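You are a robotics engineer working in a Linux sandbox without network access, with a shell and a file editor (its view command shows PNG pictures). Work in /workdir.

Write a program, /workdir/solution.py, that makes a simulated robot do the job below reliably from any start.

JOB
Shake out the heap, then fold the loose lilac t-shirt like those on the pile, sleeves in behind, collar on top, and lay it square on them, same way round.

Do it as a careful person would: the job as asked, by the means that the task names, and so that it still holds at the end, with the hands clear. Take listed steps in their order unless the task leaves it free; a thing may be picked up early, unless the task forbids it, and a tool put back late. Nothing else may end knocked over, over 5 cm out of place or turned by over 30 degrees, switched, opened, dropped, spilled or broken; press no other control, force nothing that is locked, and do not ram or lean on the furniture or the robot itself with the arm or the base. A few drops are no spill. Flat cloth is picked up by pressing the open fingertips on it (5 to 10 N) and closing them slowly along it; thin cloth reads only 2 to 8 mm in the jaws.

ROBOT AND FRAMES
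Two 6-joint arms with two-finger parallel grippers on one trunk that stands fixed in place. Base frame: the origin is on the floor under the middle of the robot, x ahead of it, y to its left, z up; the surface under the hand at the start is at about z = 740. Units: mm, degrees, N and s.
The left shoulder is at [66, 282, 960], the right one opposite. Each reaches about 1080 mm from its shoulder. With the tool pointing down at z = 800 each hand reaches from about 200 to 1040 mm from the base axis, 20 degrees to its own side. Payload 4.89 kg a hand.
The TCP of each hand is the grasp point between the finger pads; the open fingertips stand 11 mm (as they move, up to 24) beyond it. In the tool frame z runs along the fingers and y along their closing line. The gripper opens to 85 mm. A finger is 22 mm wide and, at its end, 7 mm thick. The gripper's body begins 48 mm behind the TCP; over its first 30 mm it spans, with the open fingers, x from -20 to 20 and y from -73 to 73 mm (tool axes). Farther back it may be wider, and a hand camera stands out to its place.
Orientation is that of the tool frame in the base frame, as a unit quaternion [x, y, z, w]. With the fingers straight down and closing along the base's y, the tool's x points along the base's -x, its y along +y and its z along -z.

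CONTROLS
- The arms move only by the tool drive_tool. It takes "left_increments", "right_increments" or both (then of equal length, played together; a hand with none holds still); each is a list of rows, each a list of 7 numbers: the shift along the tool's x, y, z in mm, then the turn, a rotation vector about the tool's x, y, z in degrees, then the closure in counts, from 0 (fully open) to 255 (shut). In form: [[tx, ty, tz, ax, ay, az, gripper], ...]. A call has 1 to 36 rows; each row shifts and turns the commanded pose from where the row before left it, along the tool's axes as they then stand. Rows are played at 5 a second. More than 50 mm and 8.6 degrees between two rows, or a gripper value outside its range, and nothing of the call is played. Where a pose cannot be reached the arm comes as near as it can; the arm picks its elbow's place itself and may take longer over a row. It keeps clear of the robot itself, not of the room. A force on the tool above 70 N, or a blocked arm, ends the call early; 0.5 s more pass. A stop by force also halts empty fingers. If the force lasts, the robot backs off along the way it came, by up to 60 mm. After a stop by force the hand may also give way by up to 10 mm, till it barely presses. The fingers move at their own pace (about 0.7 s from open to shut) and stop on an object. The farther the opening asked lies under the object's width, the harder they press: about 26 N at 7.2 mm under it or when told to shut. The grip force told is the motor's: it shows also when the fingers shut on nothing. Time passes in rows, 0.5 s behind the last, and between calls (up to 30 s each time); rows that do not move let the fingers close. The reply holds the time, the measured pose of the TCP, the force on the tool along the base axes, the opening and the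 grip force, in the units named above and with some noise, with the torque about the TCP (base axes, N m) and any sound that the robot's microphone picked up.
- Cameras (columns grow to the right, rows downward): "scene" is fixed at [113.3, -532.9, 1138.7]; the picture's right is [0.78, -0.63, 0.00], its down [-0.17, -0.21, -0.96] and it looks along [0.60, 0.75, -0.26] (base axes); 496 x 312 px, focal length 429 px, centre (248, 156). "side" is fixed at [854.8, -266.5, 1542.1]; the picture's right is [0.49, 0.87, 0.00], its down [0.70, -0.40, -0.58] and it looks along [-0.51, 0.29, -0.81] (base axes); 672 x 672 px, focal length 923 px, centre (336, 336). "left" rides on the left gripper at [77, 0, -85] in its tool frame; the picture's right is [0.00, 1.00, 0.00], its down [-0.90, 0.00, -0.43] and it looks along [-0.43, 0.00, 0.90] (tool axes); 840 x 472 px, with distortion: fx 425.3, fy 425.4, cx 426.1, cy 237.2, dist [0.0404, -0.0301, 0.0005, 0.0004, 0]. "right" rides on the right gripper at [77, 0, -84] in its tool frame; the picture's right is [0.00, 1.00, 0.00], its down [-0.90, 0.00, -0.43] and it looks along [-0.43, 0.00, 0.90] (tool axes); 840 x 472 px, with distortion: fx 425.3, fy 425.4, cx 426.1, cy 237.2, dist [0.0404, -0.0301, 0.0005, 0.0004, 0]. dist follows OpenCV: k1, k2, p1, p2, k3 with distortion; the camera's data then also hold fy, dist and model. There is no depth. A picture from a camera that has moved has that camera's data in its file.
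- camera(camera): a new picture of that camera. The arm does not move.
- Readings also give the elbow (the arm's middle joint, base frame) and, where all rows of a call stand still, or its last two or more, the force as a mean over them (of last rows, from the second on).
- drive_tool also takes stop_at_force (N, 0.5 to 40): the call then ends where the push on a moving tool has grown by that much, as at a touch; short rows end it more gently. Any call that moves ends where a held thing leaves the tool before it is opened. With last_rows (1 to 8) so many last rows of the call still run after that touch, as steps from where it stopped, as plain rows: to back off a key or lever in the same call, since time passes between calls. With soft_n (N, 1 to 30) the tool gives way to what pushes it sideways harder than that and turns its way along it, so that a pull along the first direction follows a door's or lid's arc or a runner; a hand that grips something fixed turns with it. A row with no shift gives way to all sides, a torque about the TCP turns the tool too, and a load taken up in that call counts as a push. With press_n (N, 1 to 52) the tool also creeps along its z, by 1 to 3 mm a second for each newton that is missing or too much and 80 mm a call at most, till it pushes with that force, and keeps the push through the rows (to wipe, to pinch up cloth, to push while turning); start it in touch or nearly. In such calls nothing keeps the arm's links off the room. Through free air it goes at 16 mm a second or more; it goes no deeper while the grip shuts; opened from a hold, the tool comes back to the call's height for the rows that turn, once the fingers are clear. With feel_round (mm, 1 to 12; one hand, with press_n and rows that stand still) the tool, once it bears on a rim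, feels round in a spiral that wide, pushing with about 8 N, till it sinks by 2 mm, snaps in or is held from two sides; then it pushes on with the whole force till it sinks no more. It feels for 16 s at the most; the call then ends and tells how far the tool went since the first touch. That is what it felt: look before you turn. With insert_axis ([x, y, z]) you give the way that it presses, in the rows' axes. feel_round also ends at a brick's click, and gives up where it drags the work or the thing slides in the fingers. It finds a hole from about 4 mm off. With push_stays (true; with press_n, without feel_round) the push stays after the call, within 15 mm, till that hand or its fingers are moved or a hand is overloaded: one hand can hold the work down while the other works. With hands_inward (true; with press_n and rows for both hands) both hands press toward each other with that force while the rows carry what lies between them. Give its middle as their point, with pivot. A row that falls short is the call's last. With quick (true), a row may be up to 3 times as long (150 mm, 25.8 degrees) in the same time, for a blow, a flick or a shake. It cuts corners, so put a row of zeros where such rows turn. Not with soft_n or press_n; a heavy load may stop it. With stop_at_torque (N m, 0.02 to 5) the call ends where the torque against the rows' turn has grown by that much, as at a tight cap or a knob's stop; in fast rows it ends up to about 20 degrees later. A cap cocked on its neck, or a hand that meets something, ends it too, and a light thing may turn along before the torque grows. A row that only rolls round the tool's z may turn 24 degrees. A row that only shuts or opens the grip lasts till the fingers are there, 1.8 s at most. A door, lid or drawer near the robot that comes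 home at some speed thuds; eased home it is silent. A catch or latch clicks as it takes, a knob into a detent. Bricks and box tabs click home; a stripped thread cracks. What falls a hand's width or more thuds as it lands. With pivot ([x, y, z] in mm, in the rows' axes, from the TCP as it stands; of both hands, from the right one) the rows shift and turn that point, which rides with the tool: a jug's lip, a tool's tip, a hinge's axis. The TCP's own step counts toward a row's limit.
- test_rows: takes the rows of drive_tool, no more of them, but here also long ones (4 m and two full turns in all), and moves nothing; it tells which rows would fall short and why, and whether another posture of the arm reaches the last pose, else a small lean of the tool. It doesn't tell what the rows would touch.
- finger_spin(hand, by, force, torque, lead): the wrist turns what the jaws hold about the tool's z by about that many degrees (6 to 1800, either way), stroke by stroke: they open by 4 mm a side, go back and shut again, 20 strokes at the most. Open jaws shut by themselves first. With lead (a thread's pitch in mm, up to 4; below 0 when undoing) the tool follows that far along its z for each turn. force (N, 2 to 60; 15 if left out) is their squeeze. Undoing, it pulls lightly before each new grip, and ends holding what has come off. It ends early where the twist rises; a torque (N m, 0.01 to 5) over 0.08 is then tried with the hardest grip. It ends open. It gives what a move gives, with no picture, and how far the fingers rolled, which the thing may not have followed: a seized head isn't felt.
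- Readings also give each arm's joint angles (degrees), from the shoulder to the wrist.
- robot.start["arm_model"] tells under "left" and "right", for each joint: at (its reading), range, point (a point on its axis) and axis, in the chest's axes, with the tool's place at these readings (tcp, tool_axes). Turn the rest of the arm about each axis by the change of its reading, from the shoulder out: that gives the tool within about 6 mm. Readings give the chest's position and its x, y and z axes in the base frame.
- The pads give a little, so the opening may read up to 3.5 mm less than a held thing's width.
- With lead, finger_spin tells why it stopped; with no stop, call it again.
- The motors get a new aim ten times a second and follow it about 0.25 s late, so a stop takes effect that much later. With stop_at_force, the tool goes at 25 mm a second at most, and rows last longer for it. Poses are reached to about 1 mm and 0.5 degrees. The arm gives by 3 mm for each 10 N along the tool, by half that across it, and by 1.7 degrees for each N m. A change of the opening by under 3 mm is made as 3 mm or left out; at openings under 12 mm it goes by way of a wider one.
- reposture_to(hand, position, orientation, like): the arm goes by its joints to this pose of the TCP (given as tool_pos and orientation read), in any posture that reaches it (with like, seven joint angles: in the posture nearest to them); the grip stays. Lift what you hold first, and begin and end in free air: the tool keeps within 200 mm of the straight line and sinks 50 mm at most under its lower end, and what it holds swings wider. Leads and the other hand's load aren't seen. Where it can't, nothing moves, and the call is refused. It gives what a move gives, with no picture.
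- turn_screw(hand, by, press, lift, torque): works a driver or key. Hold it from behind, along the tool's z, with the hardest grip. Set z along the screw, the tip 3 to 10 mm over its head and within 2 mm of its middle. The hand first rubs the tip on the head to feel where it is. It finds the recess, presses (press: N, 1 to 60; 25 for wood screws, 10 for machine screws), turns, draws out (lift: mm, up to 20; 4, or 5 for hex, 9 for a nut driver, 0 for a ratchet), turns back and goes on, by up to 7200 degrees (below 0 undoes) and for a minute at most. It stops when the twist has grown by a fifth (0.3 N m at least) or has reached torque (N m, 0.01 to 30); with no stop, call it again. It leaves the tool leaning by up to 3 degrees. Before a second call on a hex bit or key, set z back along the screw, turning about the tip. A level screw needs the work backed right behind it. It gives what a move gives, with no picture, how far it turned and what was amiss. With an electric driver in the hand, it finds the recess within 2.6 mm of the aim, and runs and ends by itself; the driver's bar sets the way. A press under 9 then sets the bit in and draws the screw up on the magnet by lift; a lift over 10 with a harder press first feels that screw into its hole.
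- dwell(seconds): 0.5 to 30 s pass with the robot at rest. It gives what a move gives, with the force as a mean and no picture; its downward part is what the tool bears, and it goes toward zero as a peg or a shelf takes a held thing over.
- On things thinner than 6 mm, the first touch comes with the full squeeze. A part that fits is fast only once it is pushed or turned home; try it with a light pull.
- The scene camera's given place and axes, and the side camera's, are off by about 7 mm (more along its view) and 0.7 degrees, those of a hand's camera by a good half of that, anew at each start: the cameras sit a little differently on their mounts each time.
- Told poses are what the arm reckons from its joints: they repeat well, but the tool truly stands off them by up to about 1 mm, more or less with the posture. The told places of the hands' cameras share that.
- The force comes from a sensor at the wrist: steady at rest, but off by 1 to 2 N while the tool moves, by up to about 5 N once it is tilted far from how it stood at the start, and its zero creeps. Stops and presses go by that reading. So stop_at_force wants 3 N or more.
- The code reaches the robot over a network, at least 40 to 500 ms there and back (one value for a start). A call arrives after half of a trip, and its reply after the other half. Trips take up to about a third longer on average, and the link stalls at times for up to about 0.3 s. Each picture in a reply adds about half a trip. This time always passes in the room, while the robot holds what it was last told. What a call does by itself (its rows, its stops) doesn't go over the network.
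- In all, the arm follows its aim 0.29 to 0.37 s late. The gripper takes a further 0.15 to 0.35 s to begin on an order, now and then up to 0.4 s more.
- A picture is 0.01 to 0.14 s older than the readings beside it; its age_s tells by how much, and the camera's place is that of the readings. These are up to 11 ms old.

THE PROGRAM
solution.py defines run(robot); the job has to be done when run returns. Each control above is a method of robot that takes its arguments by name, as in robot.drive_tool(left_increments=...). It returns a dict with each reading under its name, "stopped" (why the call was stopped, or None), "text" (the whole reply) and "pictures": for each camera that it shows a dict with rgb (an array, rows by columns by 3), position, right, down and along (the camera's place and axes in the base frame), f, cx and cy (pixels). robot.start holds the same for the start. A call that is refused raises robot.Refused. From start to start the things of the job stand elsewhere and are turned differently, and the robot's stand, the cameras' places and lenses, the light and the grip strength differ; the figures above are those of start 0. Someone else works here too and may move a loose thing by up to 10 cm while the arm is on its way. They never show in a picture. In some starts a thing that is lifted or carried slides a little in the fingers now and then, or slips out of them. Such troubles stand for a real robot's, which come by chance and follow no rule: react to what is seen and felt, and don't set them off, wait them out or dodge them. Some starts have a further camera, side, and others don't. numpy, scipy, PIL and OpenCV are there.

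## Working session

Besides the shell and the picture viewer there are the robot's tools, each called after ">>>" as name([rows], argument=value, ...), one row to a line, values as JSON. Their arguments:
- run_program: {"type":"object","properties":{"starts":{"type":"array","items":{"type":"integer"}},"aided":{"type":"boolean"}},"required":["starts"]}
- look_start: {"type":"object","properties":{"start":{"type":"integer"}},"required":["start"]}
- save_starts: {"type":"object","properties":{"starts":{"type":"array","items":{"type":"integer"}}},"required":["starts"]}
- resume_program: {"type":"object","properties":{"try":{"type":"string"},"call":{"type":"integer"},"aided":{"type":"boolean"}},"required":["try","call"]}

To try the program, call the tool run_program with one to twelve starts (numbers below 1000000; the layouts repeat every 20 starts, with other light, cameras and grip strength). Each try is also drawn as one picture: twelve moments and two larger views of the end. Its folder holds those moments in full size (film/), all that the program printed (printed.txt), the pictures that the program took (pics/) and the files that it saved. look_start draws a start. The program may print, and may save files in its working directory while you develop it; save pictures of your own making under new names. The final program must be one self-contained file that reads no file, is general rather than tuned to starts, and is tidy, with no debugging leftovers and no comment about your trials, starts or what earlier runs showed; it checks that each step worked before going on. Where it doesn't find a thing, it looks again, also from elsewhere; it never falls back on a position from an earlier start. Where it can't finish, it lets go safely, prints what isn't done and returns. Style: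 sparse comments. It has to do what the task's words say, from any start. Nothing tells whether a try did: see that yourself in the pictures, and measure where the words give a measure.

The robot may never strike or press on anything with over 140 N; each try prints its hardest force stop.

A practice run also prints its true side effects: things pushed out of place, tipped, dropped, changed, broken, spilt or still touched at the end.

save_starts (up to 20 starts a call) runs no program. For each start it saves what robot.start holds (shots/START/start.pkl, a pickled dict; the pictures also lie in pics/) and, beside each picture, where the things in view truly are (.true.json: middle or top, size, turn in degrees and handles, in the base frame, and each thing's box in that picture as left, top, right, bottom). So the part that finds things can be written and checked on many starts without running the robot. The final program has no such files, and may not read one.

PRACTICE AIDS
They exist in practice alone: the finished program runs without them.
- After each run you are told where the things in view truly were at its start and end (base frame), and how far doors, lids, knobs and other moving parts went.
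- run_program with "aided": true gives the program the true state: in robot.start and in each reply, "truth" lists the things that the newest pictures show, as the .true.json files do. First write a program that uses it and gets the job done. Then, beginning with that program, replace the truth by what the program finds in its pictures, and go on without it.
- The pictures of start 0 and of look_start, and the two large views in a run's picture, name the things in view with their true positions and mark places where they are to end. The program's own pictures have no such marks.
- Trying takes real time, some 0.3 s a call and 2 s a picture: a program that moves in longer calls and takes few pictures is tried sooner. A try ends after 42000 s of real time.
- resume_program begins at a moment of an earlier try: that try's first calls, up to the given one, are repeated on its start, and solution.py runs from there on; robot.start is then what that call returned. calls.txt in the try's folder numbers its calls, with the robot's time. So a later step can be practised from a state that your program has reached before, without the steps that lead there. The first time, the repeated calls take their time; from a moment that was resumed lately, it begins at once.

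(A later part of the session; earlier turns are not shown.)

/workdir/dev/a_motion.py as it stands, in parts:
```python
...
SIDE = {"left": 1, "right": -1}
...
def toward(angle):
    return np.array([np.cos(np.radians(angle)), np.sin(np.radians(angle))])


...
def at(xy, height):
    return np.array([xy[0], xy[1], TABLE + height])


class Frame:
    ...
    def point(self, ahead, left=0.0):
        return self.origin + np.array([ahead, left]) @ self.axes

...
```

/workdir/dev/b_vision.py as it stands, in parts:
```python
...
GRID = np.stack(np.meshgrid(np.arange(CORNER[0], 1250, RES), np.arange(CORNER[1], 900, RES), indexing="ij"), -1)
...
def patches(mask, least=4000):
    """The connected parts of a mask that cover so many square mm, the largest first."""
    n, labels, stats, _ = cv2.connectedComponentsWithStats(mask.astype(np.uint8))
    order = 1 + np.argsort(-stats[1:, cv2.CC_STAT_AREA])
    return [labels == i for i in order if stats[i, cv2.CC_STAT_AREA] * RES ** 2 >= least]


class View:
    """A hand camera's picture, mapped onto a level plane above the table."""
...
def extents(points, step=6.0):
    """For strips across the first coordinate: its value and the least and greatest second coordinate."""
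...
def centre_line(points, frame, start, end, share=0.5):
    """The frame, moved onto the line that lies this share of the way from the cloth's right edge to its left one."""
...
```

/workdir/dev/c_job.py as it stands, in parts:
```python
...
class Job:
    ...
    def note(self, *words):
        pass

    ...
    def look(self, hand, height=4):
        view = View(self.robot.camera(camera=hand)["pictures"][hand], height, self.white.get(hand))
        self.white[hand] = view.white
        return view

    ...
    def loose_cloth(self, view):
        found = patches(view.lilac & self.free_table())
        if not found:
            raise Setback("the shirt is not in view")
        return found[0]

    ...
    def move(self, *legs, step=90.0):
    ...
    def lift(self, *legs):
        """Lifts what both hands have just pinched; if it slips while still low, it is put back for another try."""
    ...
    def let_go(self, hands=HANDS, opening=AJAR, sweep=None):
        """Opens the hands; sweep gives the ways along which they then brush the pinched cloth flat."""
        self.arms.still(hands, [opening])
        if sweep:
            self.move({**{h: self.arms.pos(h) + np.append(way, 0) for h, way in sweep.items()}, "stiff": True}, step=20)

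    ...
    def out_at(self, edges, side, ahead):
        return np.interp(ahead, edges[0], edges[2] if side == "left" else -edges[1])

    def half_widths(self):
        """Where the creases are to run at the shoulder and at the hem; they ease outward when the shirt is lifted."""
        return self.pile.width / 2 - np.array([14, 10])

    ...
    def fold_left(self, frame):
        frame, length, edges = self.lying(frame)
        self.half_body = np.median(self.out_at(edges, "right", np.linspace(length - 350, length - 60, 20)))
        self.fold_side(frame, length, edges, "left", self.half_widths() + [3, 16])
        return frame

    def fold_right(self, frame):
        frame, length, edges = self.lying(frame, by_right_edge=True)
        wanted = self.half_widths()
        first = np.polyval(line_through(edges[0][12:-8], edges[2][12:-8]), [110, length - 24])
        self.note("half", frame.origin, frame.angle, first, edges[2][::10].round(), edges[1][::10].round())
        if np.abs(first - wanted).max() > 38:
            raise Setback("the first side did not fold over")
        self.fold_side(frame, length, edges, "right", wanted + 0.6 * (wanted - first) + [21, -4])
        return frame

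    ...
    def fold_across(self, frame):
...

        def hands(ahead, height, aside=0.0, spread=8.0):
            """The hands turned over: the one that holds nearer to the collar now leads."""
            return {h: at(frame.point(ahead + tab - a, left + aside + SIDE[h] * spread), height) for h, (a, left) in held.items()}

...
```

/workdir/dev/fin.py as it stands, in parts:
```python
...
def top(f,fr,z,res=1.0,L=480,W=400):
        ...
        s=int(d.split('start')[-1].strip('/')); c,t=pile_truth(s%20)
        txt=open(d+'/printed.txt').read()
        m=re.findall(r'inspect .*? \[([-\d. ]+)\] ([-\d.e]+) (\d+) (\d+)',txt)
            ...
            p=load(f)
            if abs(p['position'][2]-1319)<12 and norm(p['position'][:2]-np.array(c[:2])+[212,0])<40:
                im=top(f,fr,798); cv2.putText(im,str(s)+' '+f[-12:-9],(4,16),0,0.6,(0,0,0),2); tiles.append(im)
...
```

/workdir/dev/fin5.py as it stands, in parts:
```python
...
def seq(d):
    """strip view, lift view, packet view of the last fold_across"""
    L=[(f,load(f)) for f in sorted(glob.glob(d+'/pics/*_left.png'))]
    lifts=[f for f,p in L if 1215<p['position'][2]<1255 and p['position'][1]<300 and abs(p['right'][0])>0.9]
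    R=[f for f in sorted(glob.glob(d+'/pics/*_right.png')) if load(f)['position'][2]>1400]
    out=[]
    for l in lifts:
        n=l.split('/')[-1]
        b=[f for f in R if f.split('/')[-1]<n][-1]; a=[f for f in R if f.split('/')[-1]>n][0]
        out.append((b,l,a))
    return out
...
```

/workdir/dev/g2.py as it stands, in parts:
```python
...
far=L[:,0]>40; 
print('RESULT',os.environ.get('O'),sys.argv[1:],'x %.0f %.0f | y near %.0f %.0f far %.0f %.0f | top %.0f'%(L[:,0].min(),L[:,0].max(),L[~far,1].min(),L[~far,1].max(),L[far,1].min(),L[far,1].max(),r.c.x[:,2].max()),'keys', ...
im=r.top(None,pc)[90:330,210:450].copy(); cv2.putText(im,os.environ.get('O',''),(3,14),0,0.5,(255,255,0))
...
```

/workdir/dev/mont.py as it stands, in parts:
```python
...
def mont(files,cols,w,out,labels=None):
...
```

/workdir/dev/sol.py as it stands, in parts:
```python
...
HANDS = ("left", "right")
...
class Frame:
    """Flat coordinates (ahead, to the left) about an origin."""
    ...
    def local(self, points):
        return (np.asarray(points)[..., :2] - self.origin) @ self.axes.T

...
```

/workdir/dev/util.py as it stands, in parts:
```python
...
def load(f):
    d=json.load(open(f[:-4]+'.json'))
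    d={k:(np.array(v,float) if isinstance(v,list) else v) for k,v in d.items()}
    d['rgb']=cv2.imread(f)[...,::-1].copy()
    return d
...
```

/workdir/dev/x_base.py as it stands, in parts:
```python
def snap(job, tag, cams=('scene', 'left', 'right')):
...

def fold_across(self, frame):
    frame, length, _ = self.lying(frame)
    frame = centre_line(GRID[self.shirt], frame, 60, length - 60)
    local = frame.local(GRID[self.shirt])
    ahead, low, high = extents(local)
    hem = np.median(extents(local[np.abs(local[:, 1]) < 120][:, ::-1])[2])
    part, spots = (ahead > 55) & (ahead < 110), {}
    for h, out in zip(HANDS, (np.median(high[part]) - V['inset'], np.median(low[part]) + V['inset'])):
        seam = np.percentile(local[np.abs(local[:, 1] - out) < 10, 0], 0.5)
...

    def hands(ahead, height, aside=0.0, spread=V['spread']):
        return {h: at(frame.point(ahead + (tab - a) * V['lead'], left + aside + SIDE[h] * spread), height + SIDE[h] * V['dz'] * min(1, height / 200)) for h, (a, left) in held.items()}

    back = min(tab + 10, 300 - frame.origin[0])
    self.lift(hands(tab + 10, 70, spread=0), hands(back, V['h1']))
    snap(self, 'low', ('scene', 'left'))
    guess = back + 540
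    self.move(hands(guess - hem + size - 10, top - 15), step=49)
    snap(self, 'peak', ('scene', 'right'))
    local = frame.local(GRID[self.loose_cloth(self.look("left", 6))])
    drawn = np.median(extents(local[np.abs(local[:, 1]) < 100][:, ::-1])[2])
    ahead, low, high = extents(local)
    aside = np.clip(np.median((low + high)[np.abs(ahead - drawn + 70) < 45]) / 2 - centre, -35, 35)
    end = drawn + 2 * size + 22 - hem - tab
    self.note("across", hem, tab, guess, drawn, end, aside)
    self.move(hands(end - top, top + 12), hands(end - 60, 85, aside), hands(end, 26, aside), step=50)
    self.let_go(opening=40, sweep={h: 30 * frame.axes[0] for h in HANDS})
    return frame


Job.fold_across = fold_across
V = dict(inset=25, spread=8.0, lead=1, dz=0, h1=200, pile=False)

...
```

```bash
cd /workdir/dev; ls ../runs/022_start59/pics/*.png | tail -14; cat > xv.py <<'EOF'
from fin import *
cols=[]
for d in sys.argv[1:]:
    R=[f for f in sorted(glob.glob(d+'/pics/*_right.png')) if load(f)['position'][2]>1400]
    a=R[-1]
    v=View(load(a),16); p=min(patches(v.lilac,40000),key=lambda m:GRID[m][:,1].mean()); pts=GRID[p]
    fr=centre_line(pts,Frame(pts.mean(0),5),-140,100)
    im=top(a,fr,756,1.0,440,360); cv2.putText(im,d.split('/')[-1][:3],(2,14),0,0.6,(0,0,255),2); cols.append(im)
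while len(cols)>4 and len(cols)%4: cols.append(np.zeros_like(cols[0]))
cv2.imwrite('m.png',np.vstack([np.hstack(cols[i:i+4]) for i in range(0,len(cols),4)]))
EOF
python3 xv.py ../runs/022_start59; cat mont.py
```

```text
../runs/022_start59/pics/119_right.png
../runs/022_start59/pics/122_left.png
../runs/022_start59/pics/123_right.png
../runs/022_start59/pics/126_left.png
../runs/022_start59/pics/127_right.png
../runs/022_start59/pics/134_scene.png
../runs/022_start59/pics/135_left.png
../runs/022_start59/pics/137_scene.png
../runs/022_start59/pics/138_right.png
../runs/022_start59/pics/139_left.png
../runs/022_start59/pics/144_left.png
../runs/022_start59/pics/145_right.png
../runs/022_start59/pics/147_scene.png
import cv2, numpy as np, sys
def mont(files,cols,w,out,labels=None):
    ims=[]
    for k,f in enumerate(files):
        im=cv2.imread(f) if isinstance(f,str) else f
        if im is None: im=np.zeros((100,100,3),np.uint8)
        im=cv2.resize(im,(w,int(im.shape[0]*w/im.shape[1])),interpolation=cv2.INTER_AREA)
        cv2.putText(im,labels[k] if labels else str(k),(4,16),0,0.5,(0,255,255),1)
        ims.append(im)
    h=max(i.shape[0] for i in ims)
    rows=(len(ims)+cols-1)//cols
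    M=np.zeros((rows*h,cols*w,3),np.uint8)
    for k,im in enumerate(ims):
        M[(k//cols)*h:(k//cols)*h+im.shape[0],(k%cols)*w:(k%cols+1)*w]=im
    cv2.imwrite(out,M)
if __name__=='__main__':
    import os
    out,cols,w=sys.argv[1],int(sys.argv[2]),int(sys.argv[3])
    fs=sys.argv[4:]
    mont(fs,cols,w,out,['/'.join(f.split('/')[-3::2]) for f in fs])
```

View /workdir/dev/m.png

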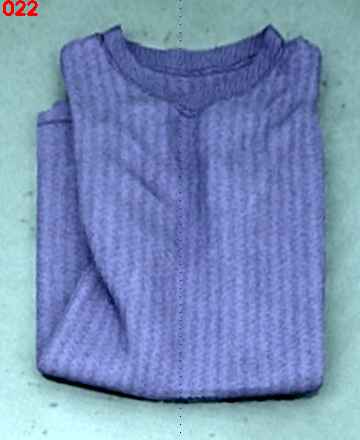

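```bash
cd /workdir/runs/022_start59/pics; python3 /workdir/dev/mont.py /workdir/dev/m.png 2 840 134_scene.png 135_left.png 137_scene.png 139_left.png 138_right.png 147_scene.png; ls ../film
```

```text
00_0s.png
01_20s.png
02_42s.png
03_63s.png
04_81s.png
05_100s.png
06_131s.png
07_163s.png
08_194s.png
09_230s.png
10_252s.png
11_268s.png
```

View /workdir/dev/m.png

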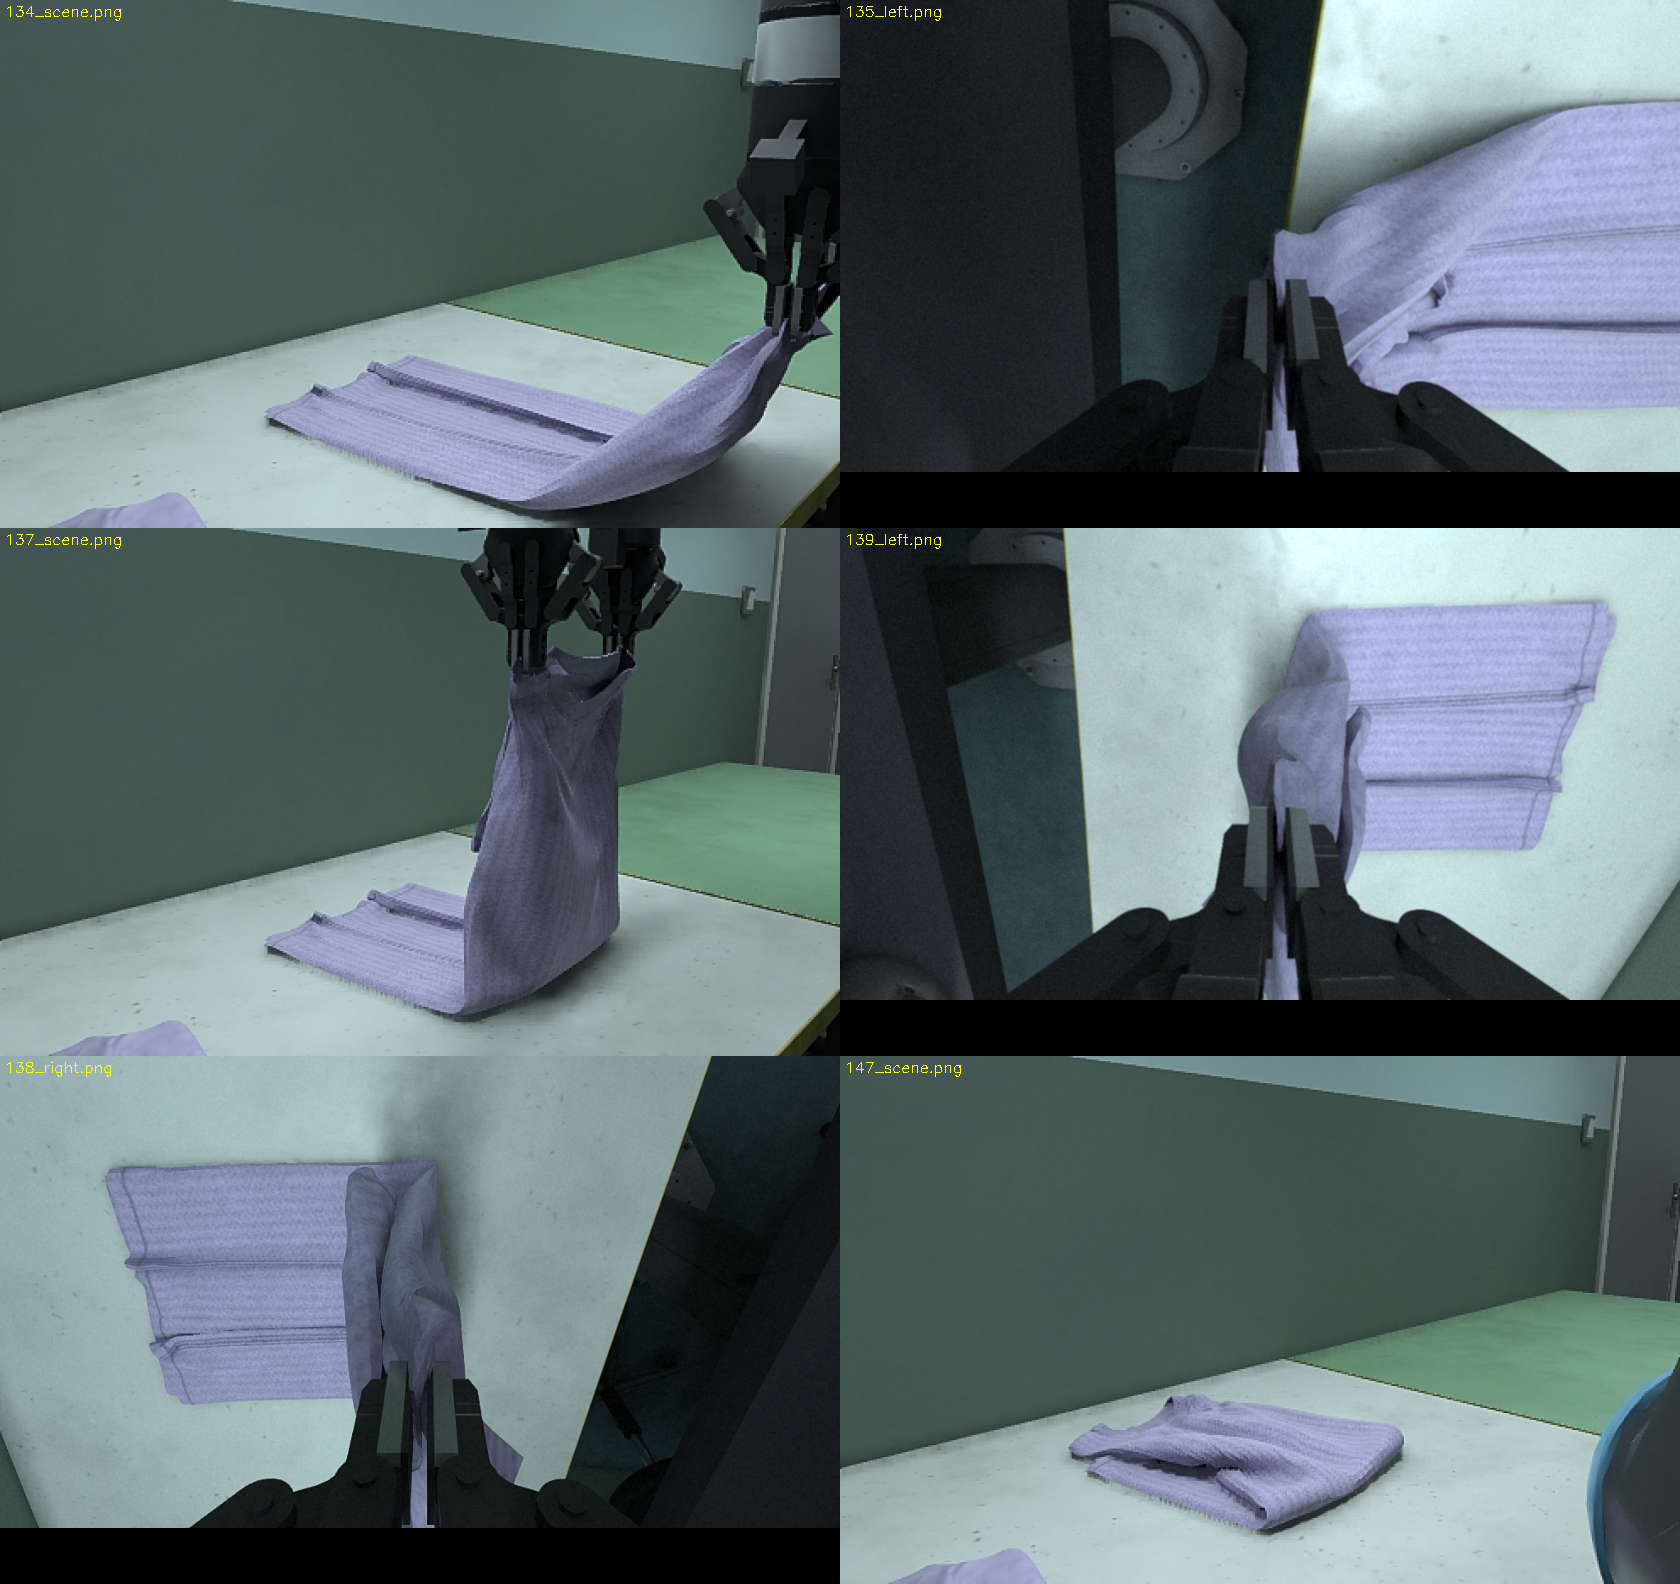

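```bash
cd /workdir/dev; python3 - <<'EOF'
s=open('x_base.py').read()
a=s.index("    def hands(ahead"); b=s.index("    snap(self, 'peak'")
s=s[:a]+'''    def hands(ahead, height, turned, aside=0.0, spread=V['spread']):
        c, s = toward(turned)
        return {h: at(frame.point(ahead + (a - tab) * c, left + aside + SIDE[h] * spread), height - (a - tab) * s + SIDE[h] * V['dz'] * s) for h, (a, left) in held.items()}

    back = min(tab + 10, 300 - frame.origin[0])
    self.lift(hands(tab + 10, 70, 40, spread=0), hands(back, V['h1'], 55))
    snap(self, 'low', ('scene', 'left', 'right'))
    guess = back + 540
    self.move(hands(guess - hem + size - 10, top - 15, 90), step=49)
'''+s[b:]
s=s.replace("self.move(hands(end - top, top + 12), hands(end - 60, 85, aside), hands(end, 26, aside), step=50)","self.move(hands(end - top, top + 12, 90), hands(end - 60, 85, 110, aside), hands(end, 26, 180, aside), step=50)")
open('x_base.py','w').write(s)
EOF
cat > xmk.sh <<'EOF'
#!/bin/sh
cd /workdir/dev; cat a_motion.py b_vision.py c_job.py d_debug.py x_base.py > ../solution.py; echo "V.update($1)" >> ../solution.py; cd ..; python3 -c "import solution; print(solution.V)"; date
EOF
chmod +x xmk.sh; ./xmk.sh ""
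cat > xs.py <<'EOF'
import sys, glob
from mont import mont
d=sys.argv[1]; fs=[f for f in sorted(glob.glob(d+'/pics/*.png')) if int(f.split('/')[-1][:3])>int(sys.argv[2] if len(sys.argv)>2 else 128)]
mont(fs,3,600,'m.png',[f.split('/')[-1] for f in fs])
EOF
```

```text
{'inset': 25, 'spread': 8.0, 'lead': 1, 'dz': 0, 'h1': 200, 'pile': False}
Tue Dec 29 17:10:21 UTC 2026
```

>>> resume_program(try="021_start59", call=91, aided=true)

```text
start 59: the program ran to its end; ended at 266 s after 26 calls; force stops 0; side effects: none; picture: runs/023_start59/film.png
truly, at the start (base frame, mm): lilac t-shirt middle [566.0, 57.0, 784.0], its own corners (two of the hem, then the upper outer ends) [[660.0, 65.0, 744.0], [556.0, 39.0, 742.0], [647.0, 183.0, 752.0], [635.0, -2.0, 741.0]], the middle of its top edge [457.0, 89.0, 745.0], 12% lying open; folded lilac t-shirt middle [544.0, 487.0, 769.0], turned -101.0 degrees; folded lilac t-shirt middle [559.0, 489.0, 749.0], turned -103.0 degrees
truly, at the end (base frame, mm): lilac t-shirt middle [744.0, -38.0, 753.0], its own corners (two of the hem, then the upper outer ends) [[850.0, 35.0, 747.0], [860.0, -70.0, 745.0], [814.0, -129.0, 749.0], [754.0, 63.0, 757.0]], the middle of its top edge [926.0, -18.0, 742.0], 29% lying open
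layout 19 None Table(near=310.0, far=1066.0, right=-418.0) [540.1 492.1] -11.5348032597409 354.1580289043336 277.3449330757399
3 t226 r19 survey | truth [[983, 63, 762], [993, -31, 763], [434, -146, 757], [443, -5, 753]] neck [334.0, -60.0, 742.0] open 0.51 top 775.0
5 t230 r31 shift left [-2. 2.]
6 t230 r34 shift right [-8. 8.]
8 t236 r115 pressed {l:-0.8 r:-0.6} | l [355. 47. 741.] gap 48.4 grip 1 F [-0.4 0.9 5.3] r [ 361. -162. 742.] gap 48.4 grip 0 F [0. 0.1 4.8]
9 t238 r215 closing | l [355. 47. 744.] gap 14.1 grip 4 F [ 0.9 -0.9 7.6] r [ 361. -161. 745.] gap 10.3 grip 5 F [0.7 1.8 6.1]
10 t244 r429 pinched | l [355. 47. 745.] gap 5.9 grip 7 F [ 0.5 -0.7 6. ] r [ 361. -162. 745.] gap 4.0 grip 40 F [0.8 2. 4.9]
10 t244 r429 held {l:[ 44.8 107. ] r:[ 26.8 -101.1]} [322.6 -64.1] 6.46
14 t247 r539 snap low
17 t251 r637 snap peak
18 t251 r654 across 689 35.8 517 518 567 -20.1 | l [ 503. 72. 1058.] gap 3.3 grip 40 F [-0.5 -1.1 -0.6] r [ 527. -149. 1075.] gap 3.5 grip 40 F [ 0.3 1.5 -0.5]
24 t264 r863 survey | truth [[850, 35, 747], [860, -70, 745], [814, -129, 749], [754, 63, 757]] neck [926.0, -18.0, 742.0] open 0.29 top 783.0
25 t264 r865 snap packet
```

```bash
cd /workdir/dev; python3 xs.py ../runs/023_start59
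```

```text
(no output)
```

View /workdir/dev/m.png

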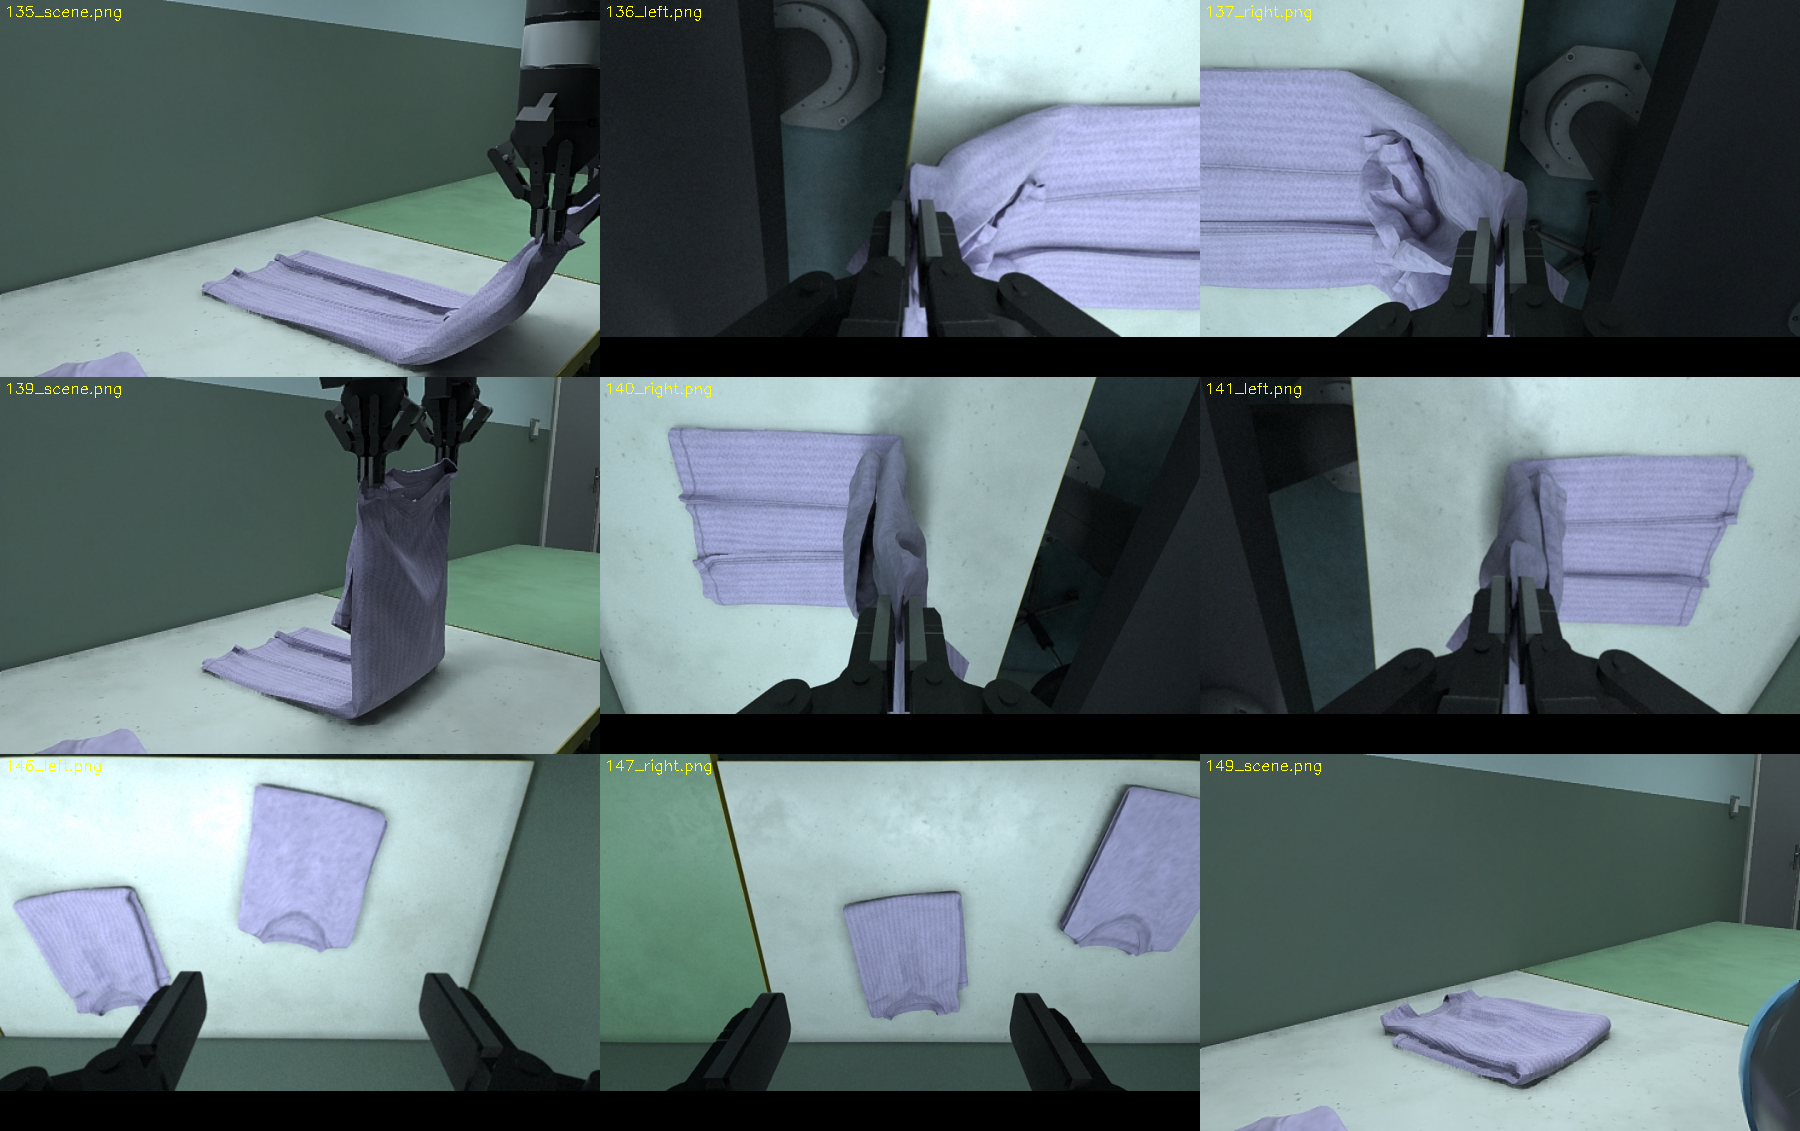

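```bash
cd /workdir/dev; python3 xv.py ../runs/022_start59 ../runs/023_start59
```

```text
(no output)
```

View /workdir/dev/m.png

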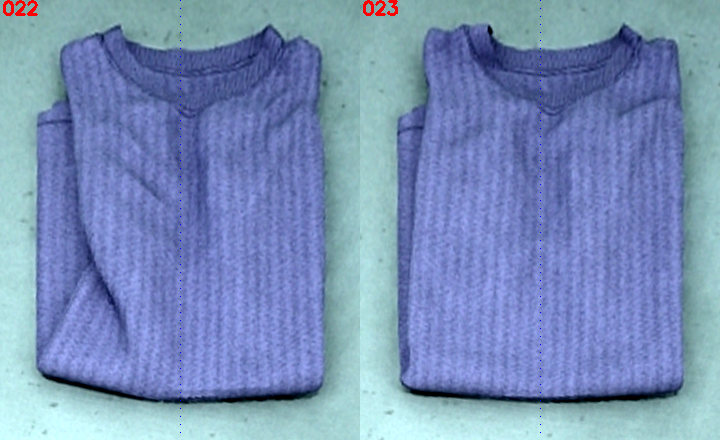

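```bash
cd /workdir/dev; cat > xe.py <<'EOF'
from fin import *
d=sys.argv[1]; txt=open(d+'/printed.txt').read()
m=re.findall(r'held .*?\} \[([-\d. ]+)\] ([-\d.e]+)',txt)[-1]
fr=Frame(np.array(m[0].split(),float),float(m[1]))
ims=[]
for f in sorted(glob.glob(d+'/pics/*.png')):
    n=f.split('/')[-1]
    if int(n[:3])<120 or 'scene' in n or 'side' in n: continue
    p=load(f)
    if p['position'][2]<1120 or p['position'][1]>300: continue
    v=View(p,6)
    ps=patches(v.lilac&(np.abs(fr.local(GRID)[...,1])<260)&(GRID[...,0]>300),20000)
    if not ps: continue
    a,lo,hi=extents(fr.local(GRID[ps[0]]))
    xs=np.arange(60,700,50)
    print(n,'far %.0f'%a.max()); print('   hi',np.interp(xs,a,hi,left=np.nan,right=np.nan).round()); print('   lo',np.interp(xs,a,lo,left=np.nan,right=np.nan).round())
EOF
python3 xe.py ../runs/023_start59; python3 xe.py ../runs/022_start59
```

```text
120_right.png far 714
   hi [133. 130. 128. 124. 123. 124. 124. 125. 126. 127. 127. 125. 122.]
   lo [-135. -136. -138. -138. -137. -139. -139. -138. -138. -137. -137. -134.
 -134.]
124_right.png far 714
   hi [133. 130. 128. 124. 125. 125. 125. 126. 126. 127. 127. 125. 122.]
   lo [-135. -136. -138. -138. -137. -139. -139. -138. -138. -137. -137. -134.
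 -134.]
140_right.png far 528
   hi [ nan  nan 122. 167. 143. 137. 134. 132. 132. 133.  nan  nan  nan]
   lo [  nan   nan   11. -146. -147. -149. -150. -150. -150. -141.   nan   nan
   nan]
141_left.png far 529
   hi [ nan  nan -35. 118. 121. 124. 125. 124. 123. 123.  nan  nan  nan]
   lo [  nan   nan  -86. -115.  -88. -154. -155. -156. -158. -156.   nan   nan
   nan]
147_right.png far 644
   hi [ nan  nan  nan  nan  nan 121. 124. 124. 126. 128. 103. 103.  nan]
   lo [  nan   nan   nan   nan   nan -168. -165. -164. -164. -162. -159. -155.
   nan]
123_right.png far 713
   hi [135. 131. 130. 126. 126. 127. 127. 127. 130. 130. 129. 127. 124.]
   lo [-133. -135. -135. -134. -136. -137. -137. -137. -136. -136. -134. -133.
 -131.]
138_right.png far 522
   hi [ nan  nan 134. 261. 135. 163. 163. 165. 168. 159.  nan  nan  nan]
   lo [  nan   nan   50. -125. -123. -122. -121. -118. -117. -111.   nan   nan
   nan]
139_left.png far 520
   hi [ nan  nan  nan 110. 154. 155. 156. 156. 156. 149.  nan  nan  nan]
   lo [  nan   nan   nan  -92. -101. -127. -126. -124. -124. -120.   nan   nan
   nan]
145_right.png far 639
   hi [ nan  nan  nan  nan  nan 153. 155. 159. 162. 166. 139. 144.  nan]
   lo [  nan   nan   nan   nan   nan -141. -137. -135. -130. -126. -116. -116.
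   nan]
```

```bash
cd /workdir/dev; python3 - <<'EOF'
s=open('c_job.py').read()
a=s.index("        def hands(ahead, height, aside=0.0, spread=8.0):"); b=s.index("        self.let_go(opening=40, sweep={h: 30 * frame.axes[0]")
s=s[:a]+'''        def hands(ahead, height, turn, aside=0.0, spread=8.0):
            """The hands with the shoulders turned over by so many degrees, both sides of the strip equally taut."""
            c, s = toward(turn)
            return {h: at(frame.point(ahead + (a - tab) * c, left + aside + SIDE[h] * spread), height - (a - tab) * s)
                    for h, (a, left) in held.items()}

        # The strip is first drawn nearer, so that its hem comes within reach.
        back = min(tab + 10, 300 - frame.origin[0])
        self.lift(hands(tab + 10, 70, 40, spread=0), hands(back, 200, 55))
        self.move(hands(back + 530 - hem + size, top - 15, 90), step=49)
        seen = {h: frame.local(GRID[self.loose_cloth(self.look(h, 6))]) for h in HANDS}
        drawn = np.mean([np.median(extents(local[np.abs(local[:, 1]) < 100][:, ::-1])[2]) for local in seen.values()])
        outs = [np.median(self.out_at(extents(local), h, drawn - np.arange(30, 150, 6))) for h, local in seen.items()]
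        aside = np.clip((outs[0] - outs[1]) / 2 - centre, -35, 35)
        end = drawn + 2 * size + 22 - hem - tab
        self.note("across", held, frame.origin, frame.angle, hem, back + 540, drawn, end, outs, aside)
        self.move(hands(end - top, top + 12, 90, aside / 2), hands(end - 60, 85, 110, aside), hands(end, 26, 180, aside), step=50)
'''+s[b:]
s=s.replace('self.half_widths() + [3, 16])','self.half_widths() + [10, 16])').replace('0.6 * (wanted - first) + [21, -4])','0.6 * (wanted - first) + [16, -4])')
open('c_job.py','w').write(s)
x=open('x_base.py').read()
open('x_base_023.py','w').write(x)
a=x.index("def fold_across"); b=x.index("V = dict")
open('x_base.py','w').write(x[:a]+x[b:])
EOF
./xmk.sh "pile=True"
```

```text
{'inset': 25, 'spread': 8.0, 'lead': 1, 'dz': 0, 'h1': 200, 'pile': True}
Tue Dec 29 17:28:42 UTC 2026
```

>>> resume_program(try="021_start59", call=91, aided=true)

```text
start 59: the program ran to its end; ended at 305 s after 41 calls; force stops 0; side effects: none; picture: runs/024_start59/film.png
truly, at the start (base frame, mm): lilac t-shirt middle [566.0, 57.0, 784.0], its own corners (two of the hem, then the upper outer ends) [[660.0, 65.0, 744.0], [556.0, 39.0, 742.0], [647.0, 183.0, 752.0], [635.0, -2.0, 741.0]], the middle of its top edge [457.0, 89.0, 745.0], 12% lying open; folded lilac t-shirt middle [544.0, 487.0, 769.0], turned -101.0 degrees; folded lilac t-shirt middle [559.0, 489.0, 749.0], turned -103.0 degrees
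truly, at the end (base frame, mm): lilac t-shirt middle [524.0, 489.0, 793.0], its own corners (two of the hem, then the upper outer ends) [[670.0, 535.0, 787.0], [612.0, 428.0, 796.0], [619.0, 420.0, 791.0], [618.0, 562.0, 794.0]], the middle of its top edge [698.0, 437.0, 781.0], 30% lying open
layout 19 None Table(near=310.0, far=1066.0, right=-418.0) [540.1 492.1] -11.491430999235316 354.0502430130611 277.146450856305
3 t226 r21 survey | truth [[983, 63, 762], [993, -31, 763], [434, -146, 757], [443, -5, 753]] neck [334.0, -60.0, 742.0] open 0.51 top 775.0
5 t231 r36 shift left [-4. 0.]
6 t231 r40 shift right [-6. 6.]
8 t238 r141 pressed {l:-0.5 r:-0.3} | l [353. 47. 741.] gap 48.4 grip 1 F [0.2 1.1 6.5] r [ 362. -164. 742.] gap 48.4 grip 0 F [0.1 0.4 5.3]
9 t241 r230 closing | l [353. 46. 744.] gap 14.3 grip 3 F [1.3 0.2 5.3] r [ 363. -164. 745.] gap 13.2 grip 3 F [1.1 0.7 5. ]
10 t247 r498 pinched | l [352. 46. 745.] gap 3.5 grip 13 F [0. 0.6 5.7] r [ 363. -164. 745.] gap 4.0 grip 40 F [1.4 1.5 5.3]
14 t251 r715 across {l:[ 42. 108.1] r:[ 29. -102.4]} [322.7 -65.8] 6.44 689 517 516 565 [132 143] -8.59 | l [ 503. 71. 1060.] gap 3.3 grip 11 F [ 0.5 -1.9 -0.1] r [ 529. -154. 1073.] gap 4.0 grip 40 F [ 0.2 2.3 -0.7]
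20 t264 r981 survey | truth [[858, 37, 749], [863, -62, 751], [834, -85, 749], [803, 55, 752]] neck [934.0, -11.0, 743.0] open 0.29 top 778.0
21 t264 r983 snap packet
21 t264 r984 packet 367 0.109 [ 63. 140. 140. 140. 140. 140. 140. 140. 130. 122. 122.] [-100. -142. -140. -140. -140. -140. -140. -140. -136. -136. -118.] [ 8. 1. 1. -2. -5. -3. 0. 3. 5. 6.]
23 t270 r993 shift left [-4. 2.]
24 t270 r995 shift right [-8. 4.]
26 t277 r1099 pressed {l:0 r:-0.3} | l [592. 57. 742.] gap 60.5 grip 1 F [-0.1 0.5 6.3] r [ 608. -134. 743.] gap 60.7 grip 1 F [0.5 0.8 5.6]
27 t279 r1205 closing | l [592. 55. 748.] gap 14.3 grip 5 F [-1.4 0.7 8.1] r [ 610. -135. 748.] gap 15.2 grip 6 F [3.1 1.8 8.4]
28 t281 r1296 pinched | l [592. 56. 748.] gap 6.8 grip 34 F [-1.7 -0.9 6.2] r [ 608. -134. 749.] gap 7.3 grip 36 F [-0.2 1.7 7.9]
31 t288 r1619 hanging {l:[22.9 94.8] r:[ 18. -95.9]} 367 0 0 [8. 2.] | l [ 810. 531. 1166.] gap 6.4 grip 32 F [-1.3 -2.4 -0.1] r [ 763. 346. 1167.] gap 6.4 grip 33 F [ 4.1 0.8 -1.1]
33 t293 r1761 scene
35 t296 r1901 landed | l [404. 615. 799.] gap 6.4 grip 33 F [ 1.3 -1.1 -0.1] r [361. 426. 798.] gap 6.4 grip 33 F [ 2.1 -0.6 1.7]
39 t303 r2025 inspect [[11.1 14.3] [-1.2 8. ]] 0.0967 28.1 0.0262 [366.3 527.5] -11.6 354 277 | truth [[670, 535, 787], [612, 428, 796], [619, 420, 791], [618, 562, 794]] neck [698.0, 437.0, 781.0] open 0.3 top 817.0 corners [[333.0, 390.0, 798.0], [655.0, 314.0, 798.0], [718.0, 594.0, 806.0], [391.0, 647.0, 791.0]] centre [524.0, 489.0, 793.0]
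39 t303 r2025 scene
None
```

```bash
cd /workdir/dev; python3 xs.py ../runs/024_start59
```

```text
(no output)
```

View /workdir/dev/m.png

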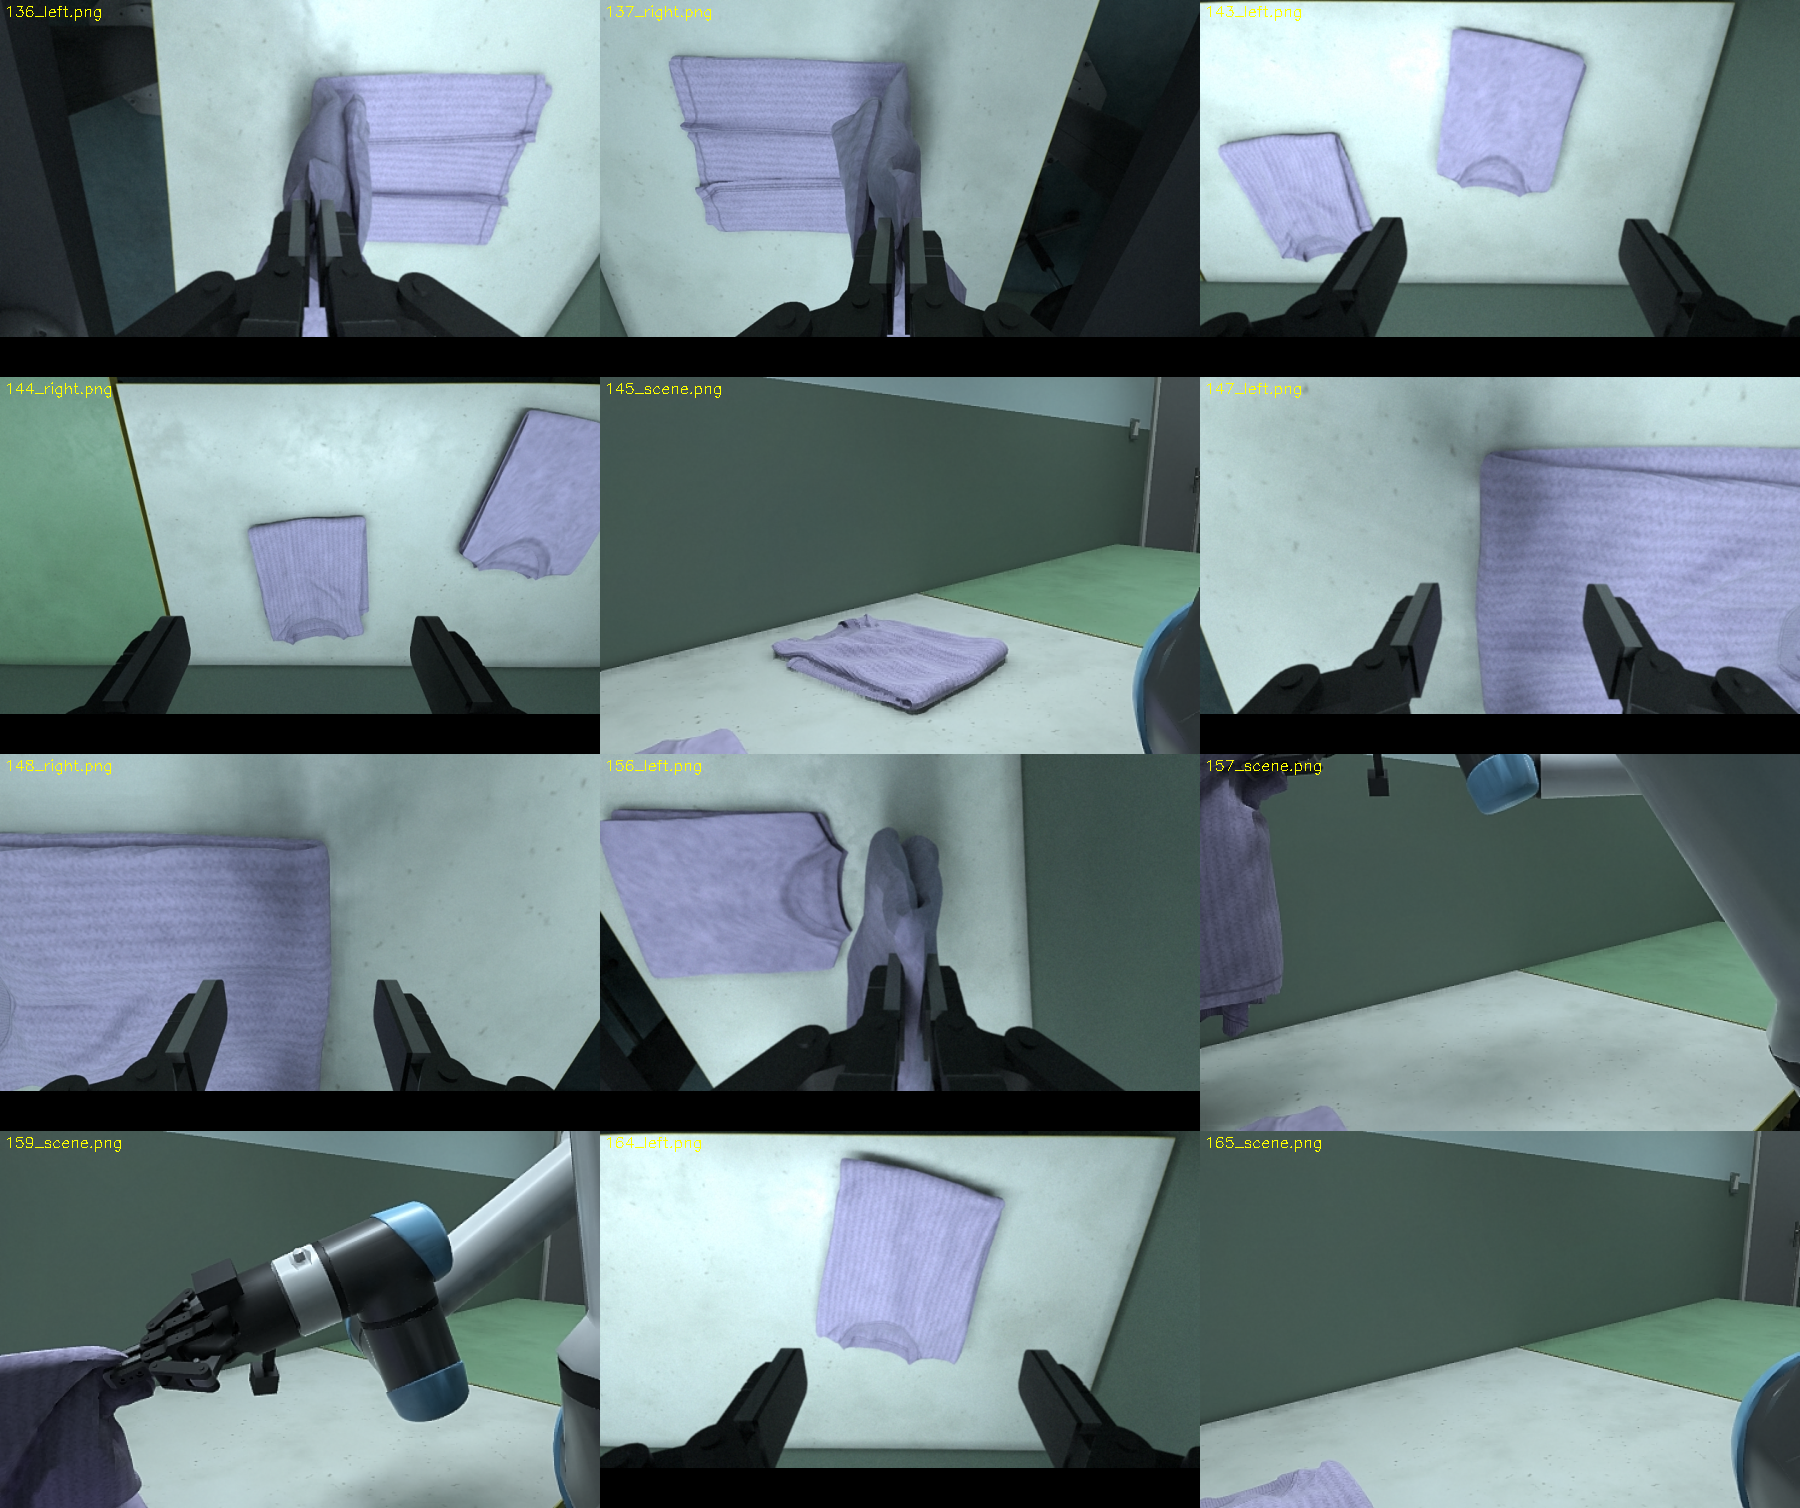

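```bash
cd /workdir/dev; python3 fin.py ../runs/024_start59; cp m.png m1.png; python3 xv.py ../runs/023_start59 ../runs/024_start59; python3 - <<'EOF'
import cv2, numpy as np
a=cv2.imread('m1.png')[:,:400]; b=cv2.imread('m.png'); b=np.pad(b,((0,a.shape[0]-b.shape[0]),(0,0),(0,0)))
cv2.imwrite('m.png',np.hstack([b,a]))
EOF
grep -h inspect ../runs/02[01]*/printed.txt | cut -c1-130
```

```text
59 true [544.0, 487.0, 769.0] None seen [540. 492.] -11.6 seen in true frame [ 5. -4.]
127 t279 r7469 inspect [[ 4.6 22.2] [-2.3 15.7]] 0.106 [0.0146 0.018 0.0133 0.0243 0.0178 0.0171] [456.6 411.5] 12.9 353 280
126 t293 r7884 inspect [[ 8.3 10. ] [-7.9 19.8]] 0.103 [0.0202 0.0216 0.0235 0.0243 0.0212 0.0205] [373.4 502.3] 2.2 353 278
128 t288 r7870 inspect [[10.7 14.8] [-0.2 -4.3]] 0.121 [0.0187 0.0157 0.0182 0.0239 0.0195 0.0172] [456.4 438. ] 6.88 351 276
131 t269 r7587 inspect [[ 6.7 14.7] [ 0.9 6. ]] 0.111 [0.0221 0.025 0.0251 0.0265 0.0241 0.0213] [369.6 445. ] -13.1 355 278
128 t256 r7268 inspect [[ 7.2 9.8] [ 6.5 13.9]] 0.122 [0.0193 0.0199 0.0226 0.0206 0.0202 0.0219] [402.9 528.5] 1.66 354 278
232 t564 r16640 inspect [[ 2.1 16.5] [ 8.4 -2.5]] 0.0987 -19.1 0.048 [363.8 321.3] 6.14 353 277 | truth [[647, 389, 788], [600, 30
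241 t554 r16243 inspect [[14.1 1.4] [-0.8 -3.4]] 0.103 -16 0.0657 [336.6 512.7] -0.434 355 278 | truth [[581, 554, 794], [573, 506
127 t293 r10659 inspect [[16.4 -3.7] [ 1.4 7. ]] 0.106 -0.511 0.0398 [354.3 385.3] -13.5 349 275 | truth [[627, 405, 791], [581, 3
164 t324 r11696 inspect [[ 3.3 -4.7] [ 3.8 8.3]] 0.114 -32 0.0644 [329. 358.5] -2.25 353 278 | truth [[593, 391, 788], [572, 339, 
136 t280 r10077 inspect [[ 5.3 17.8] [13.2 15.4]] 0.099 21.7 0.0754 [526.3 454.5] 7.28 353 279 | truth [[767, 591, 789], [803, 438
```

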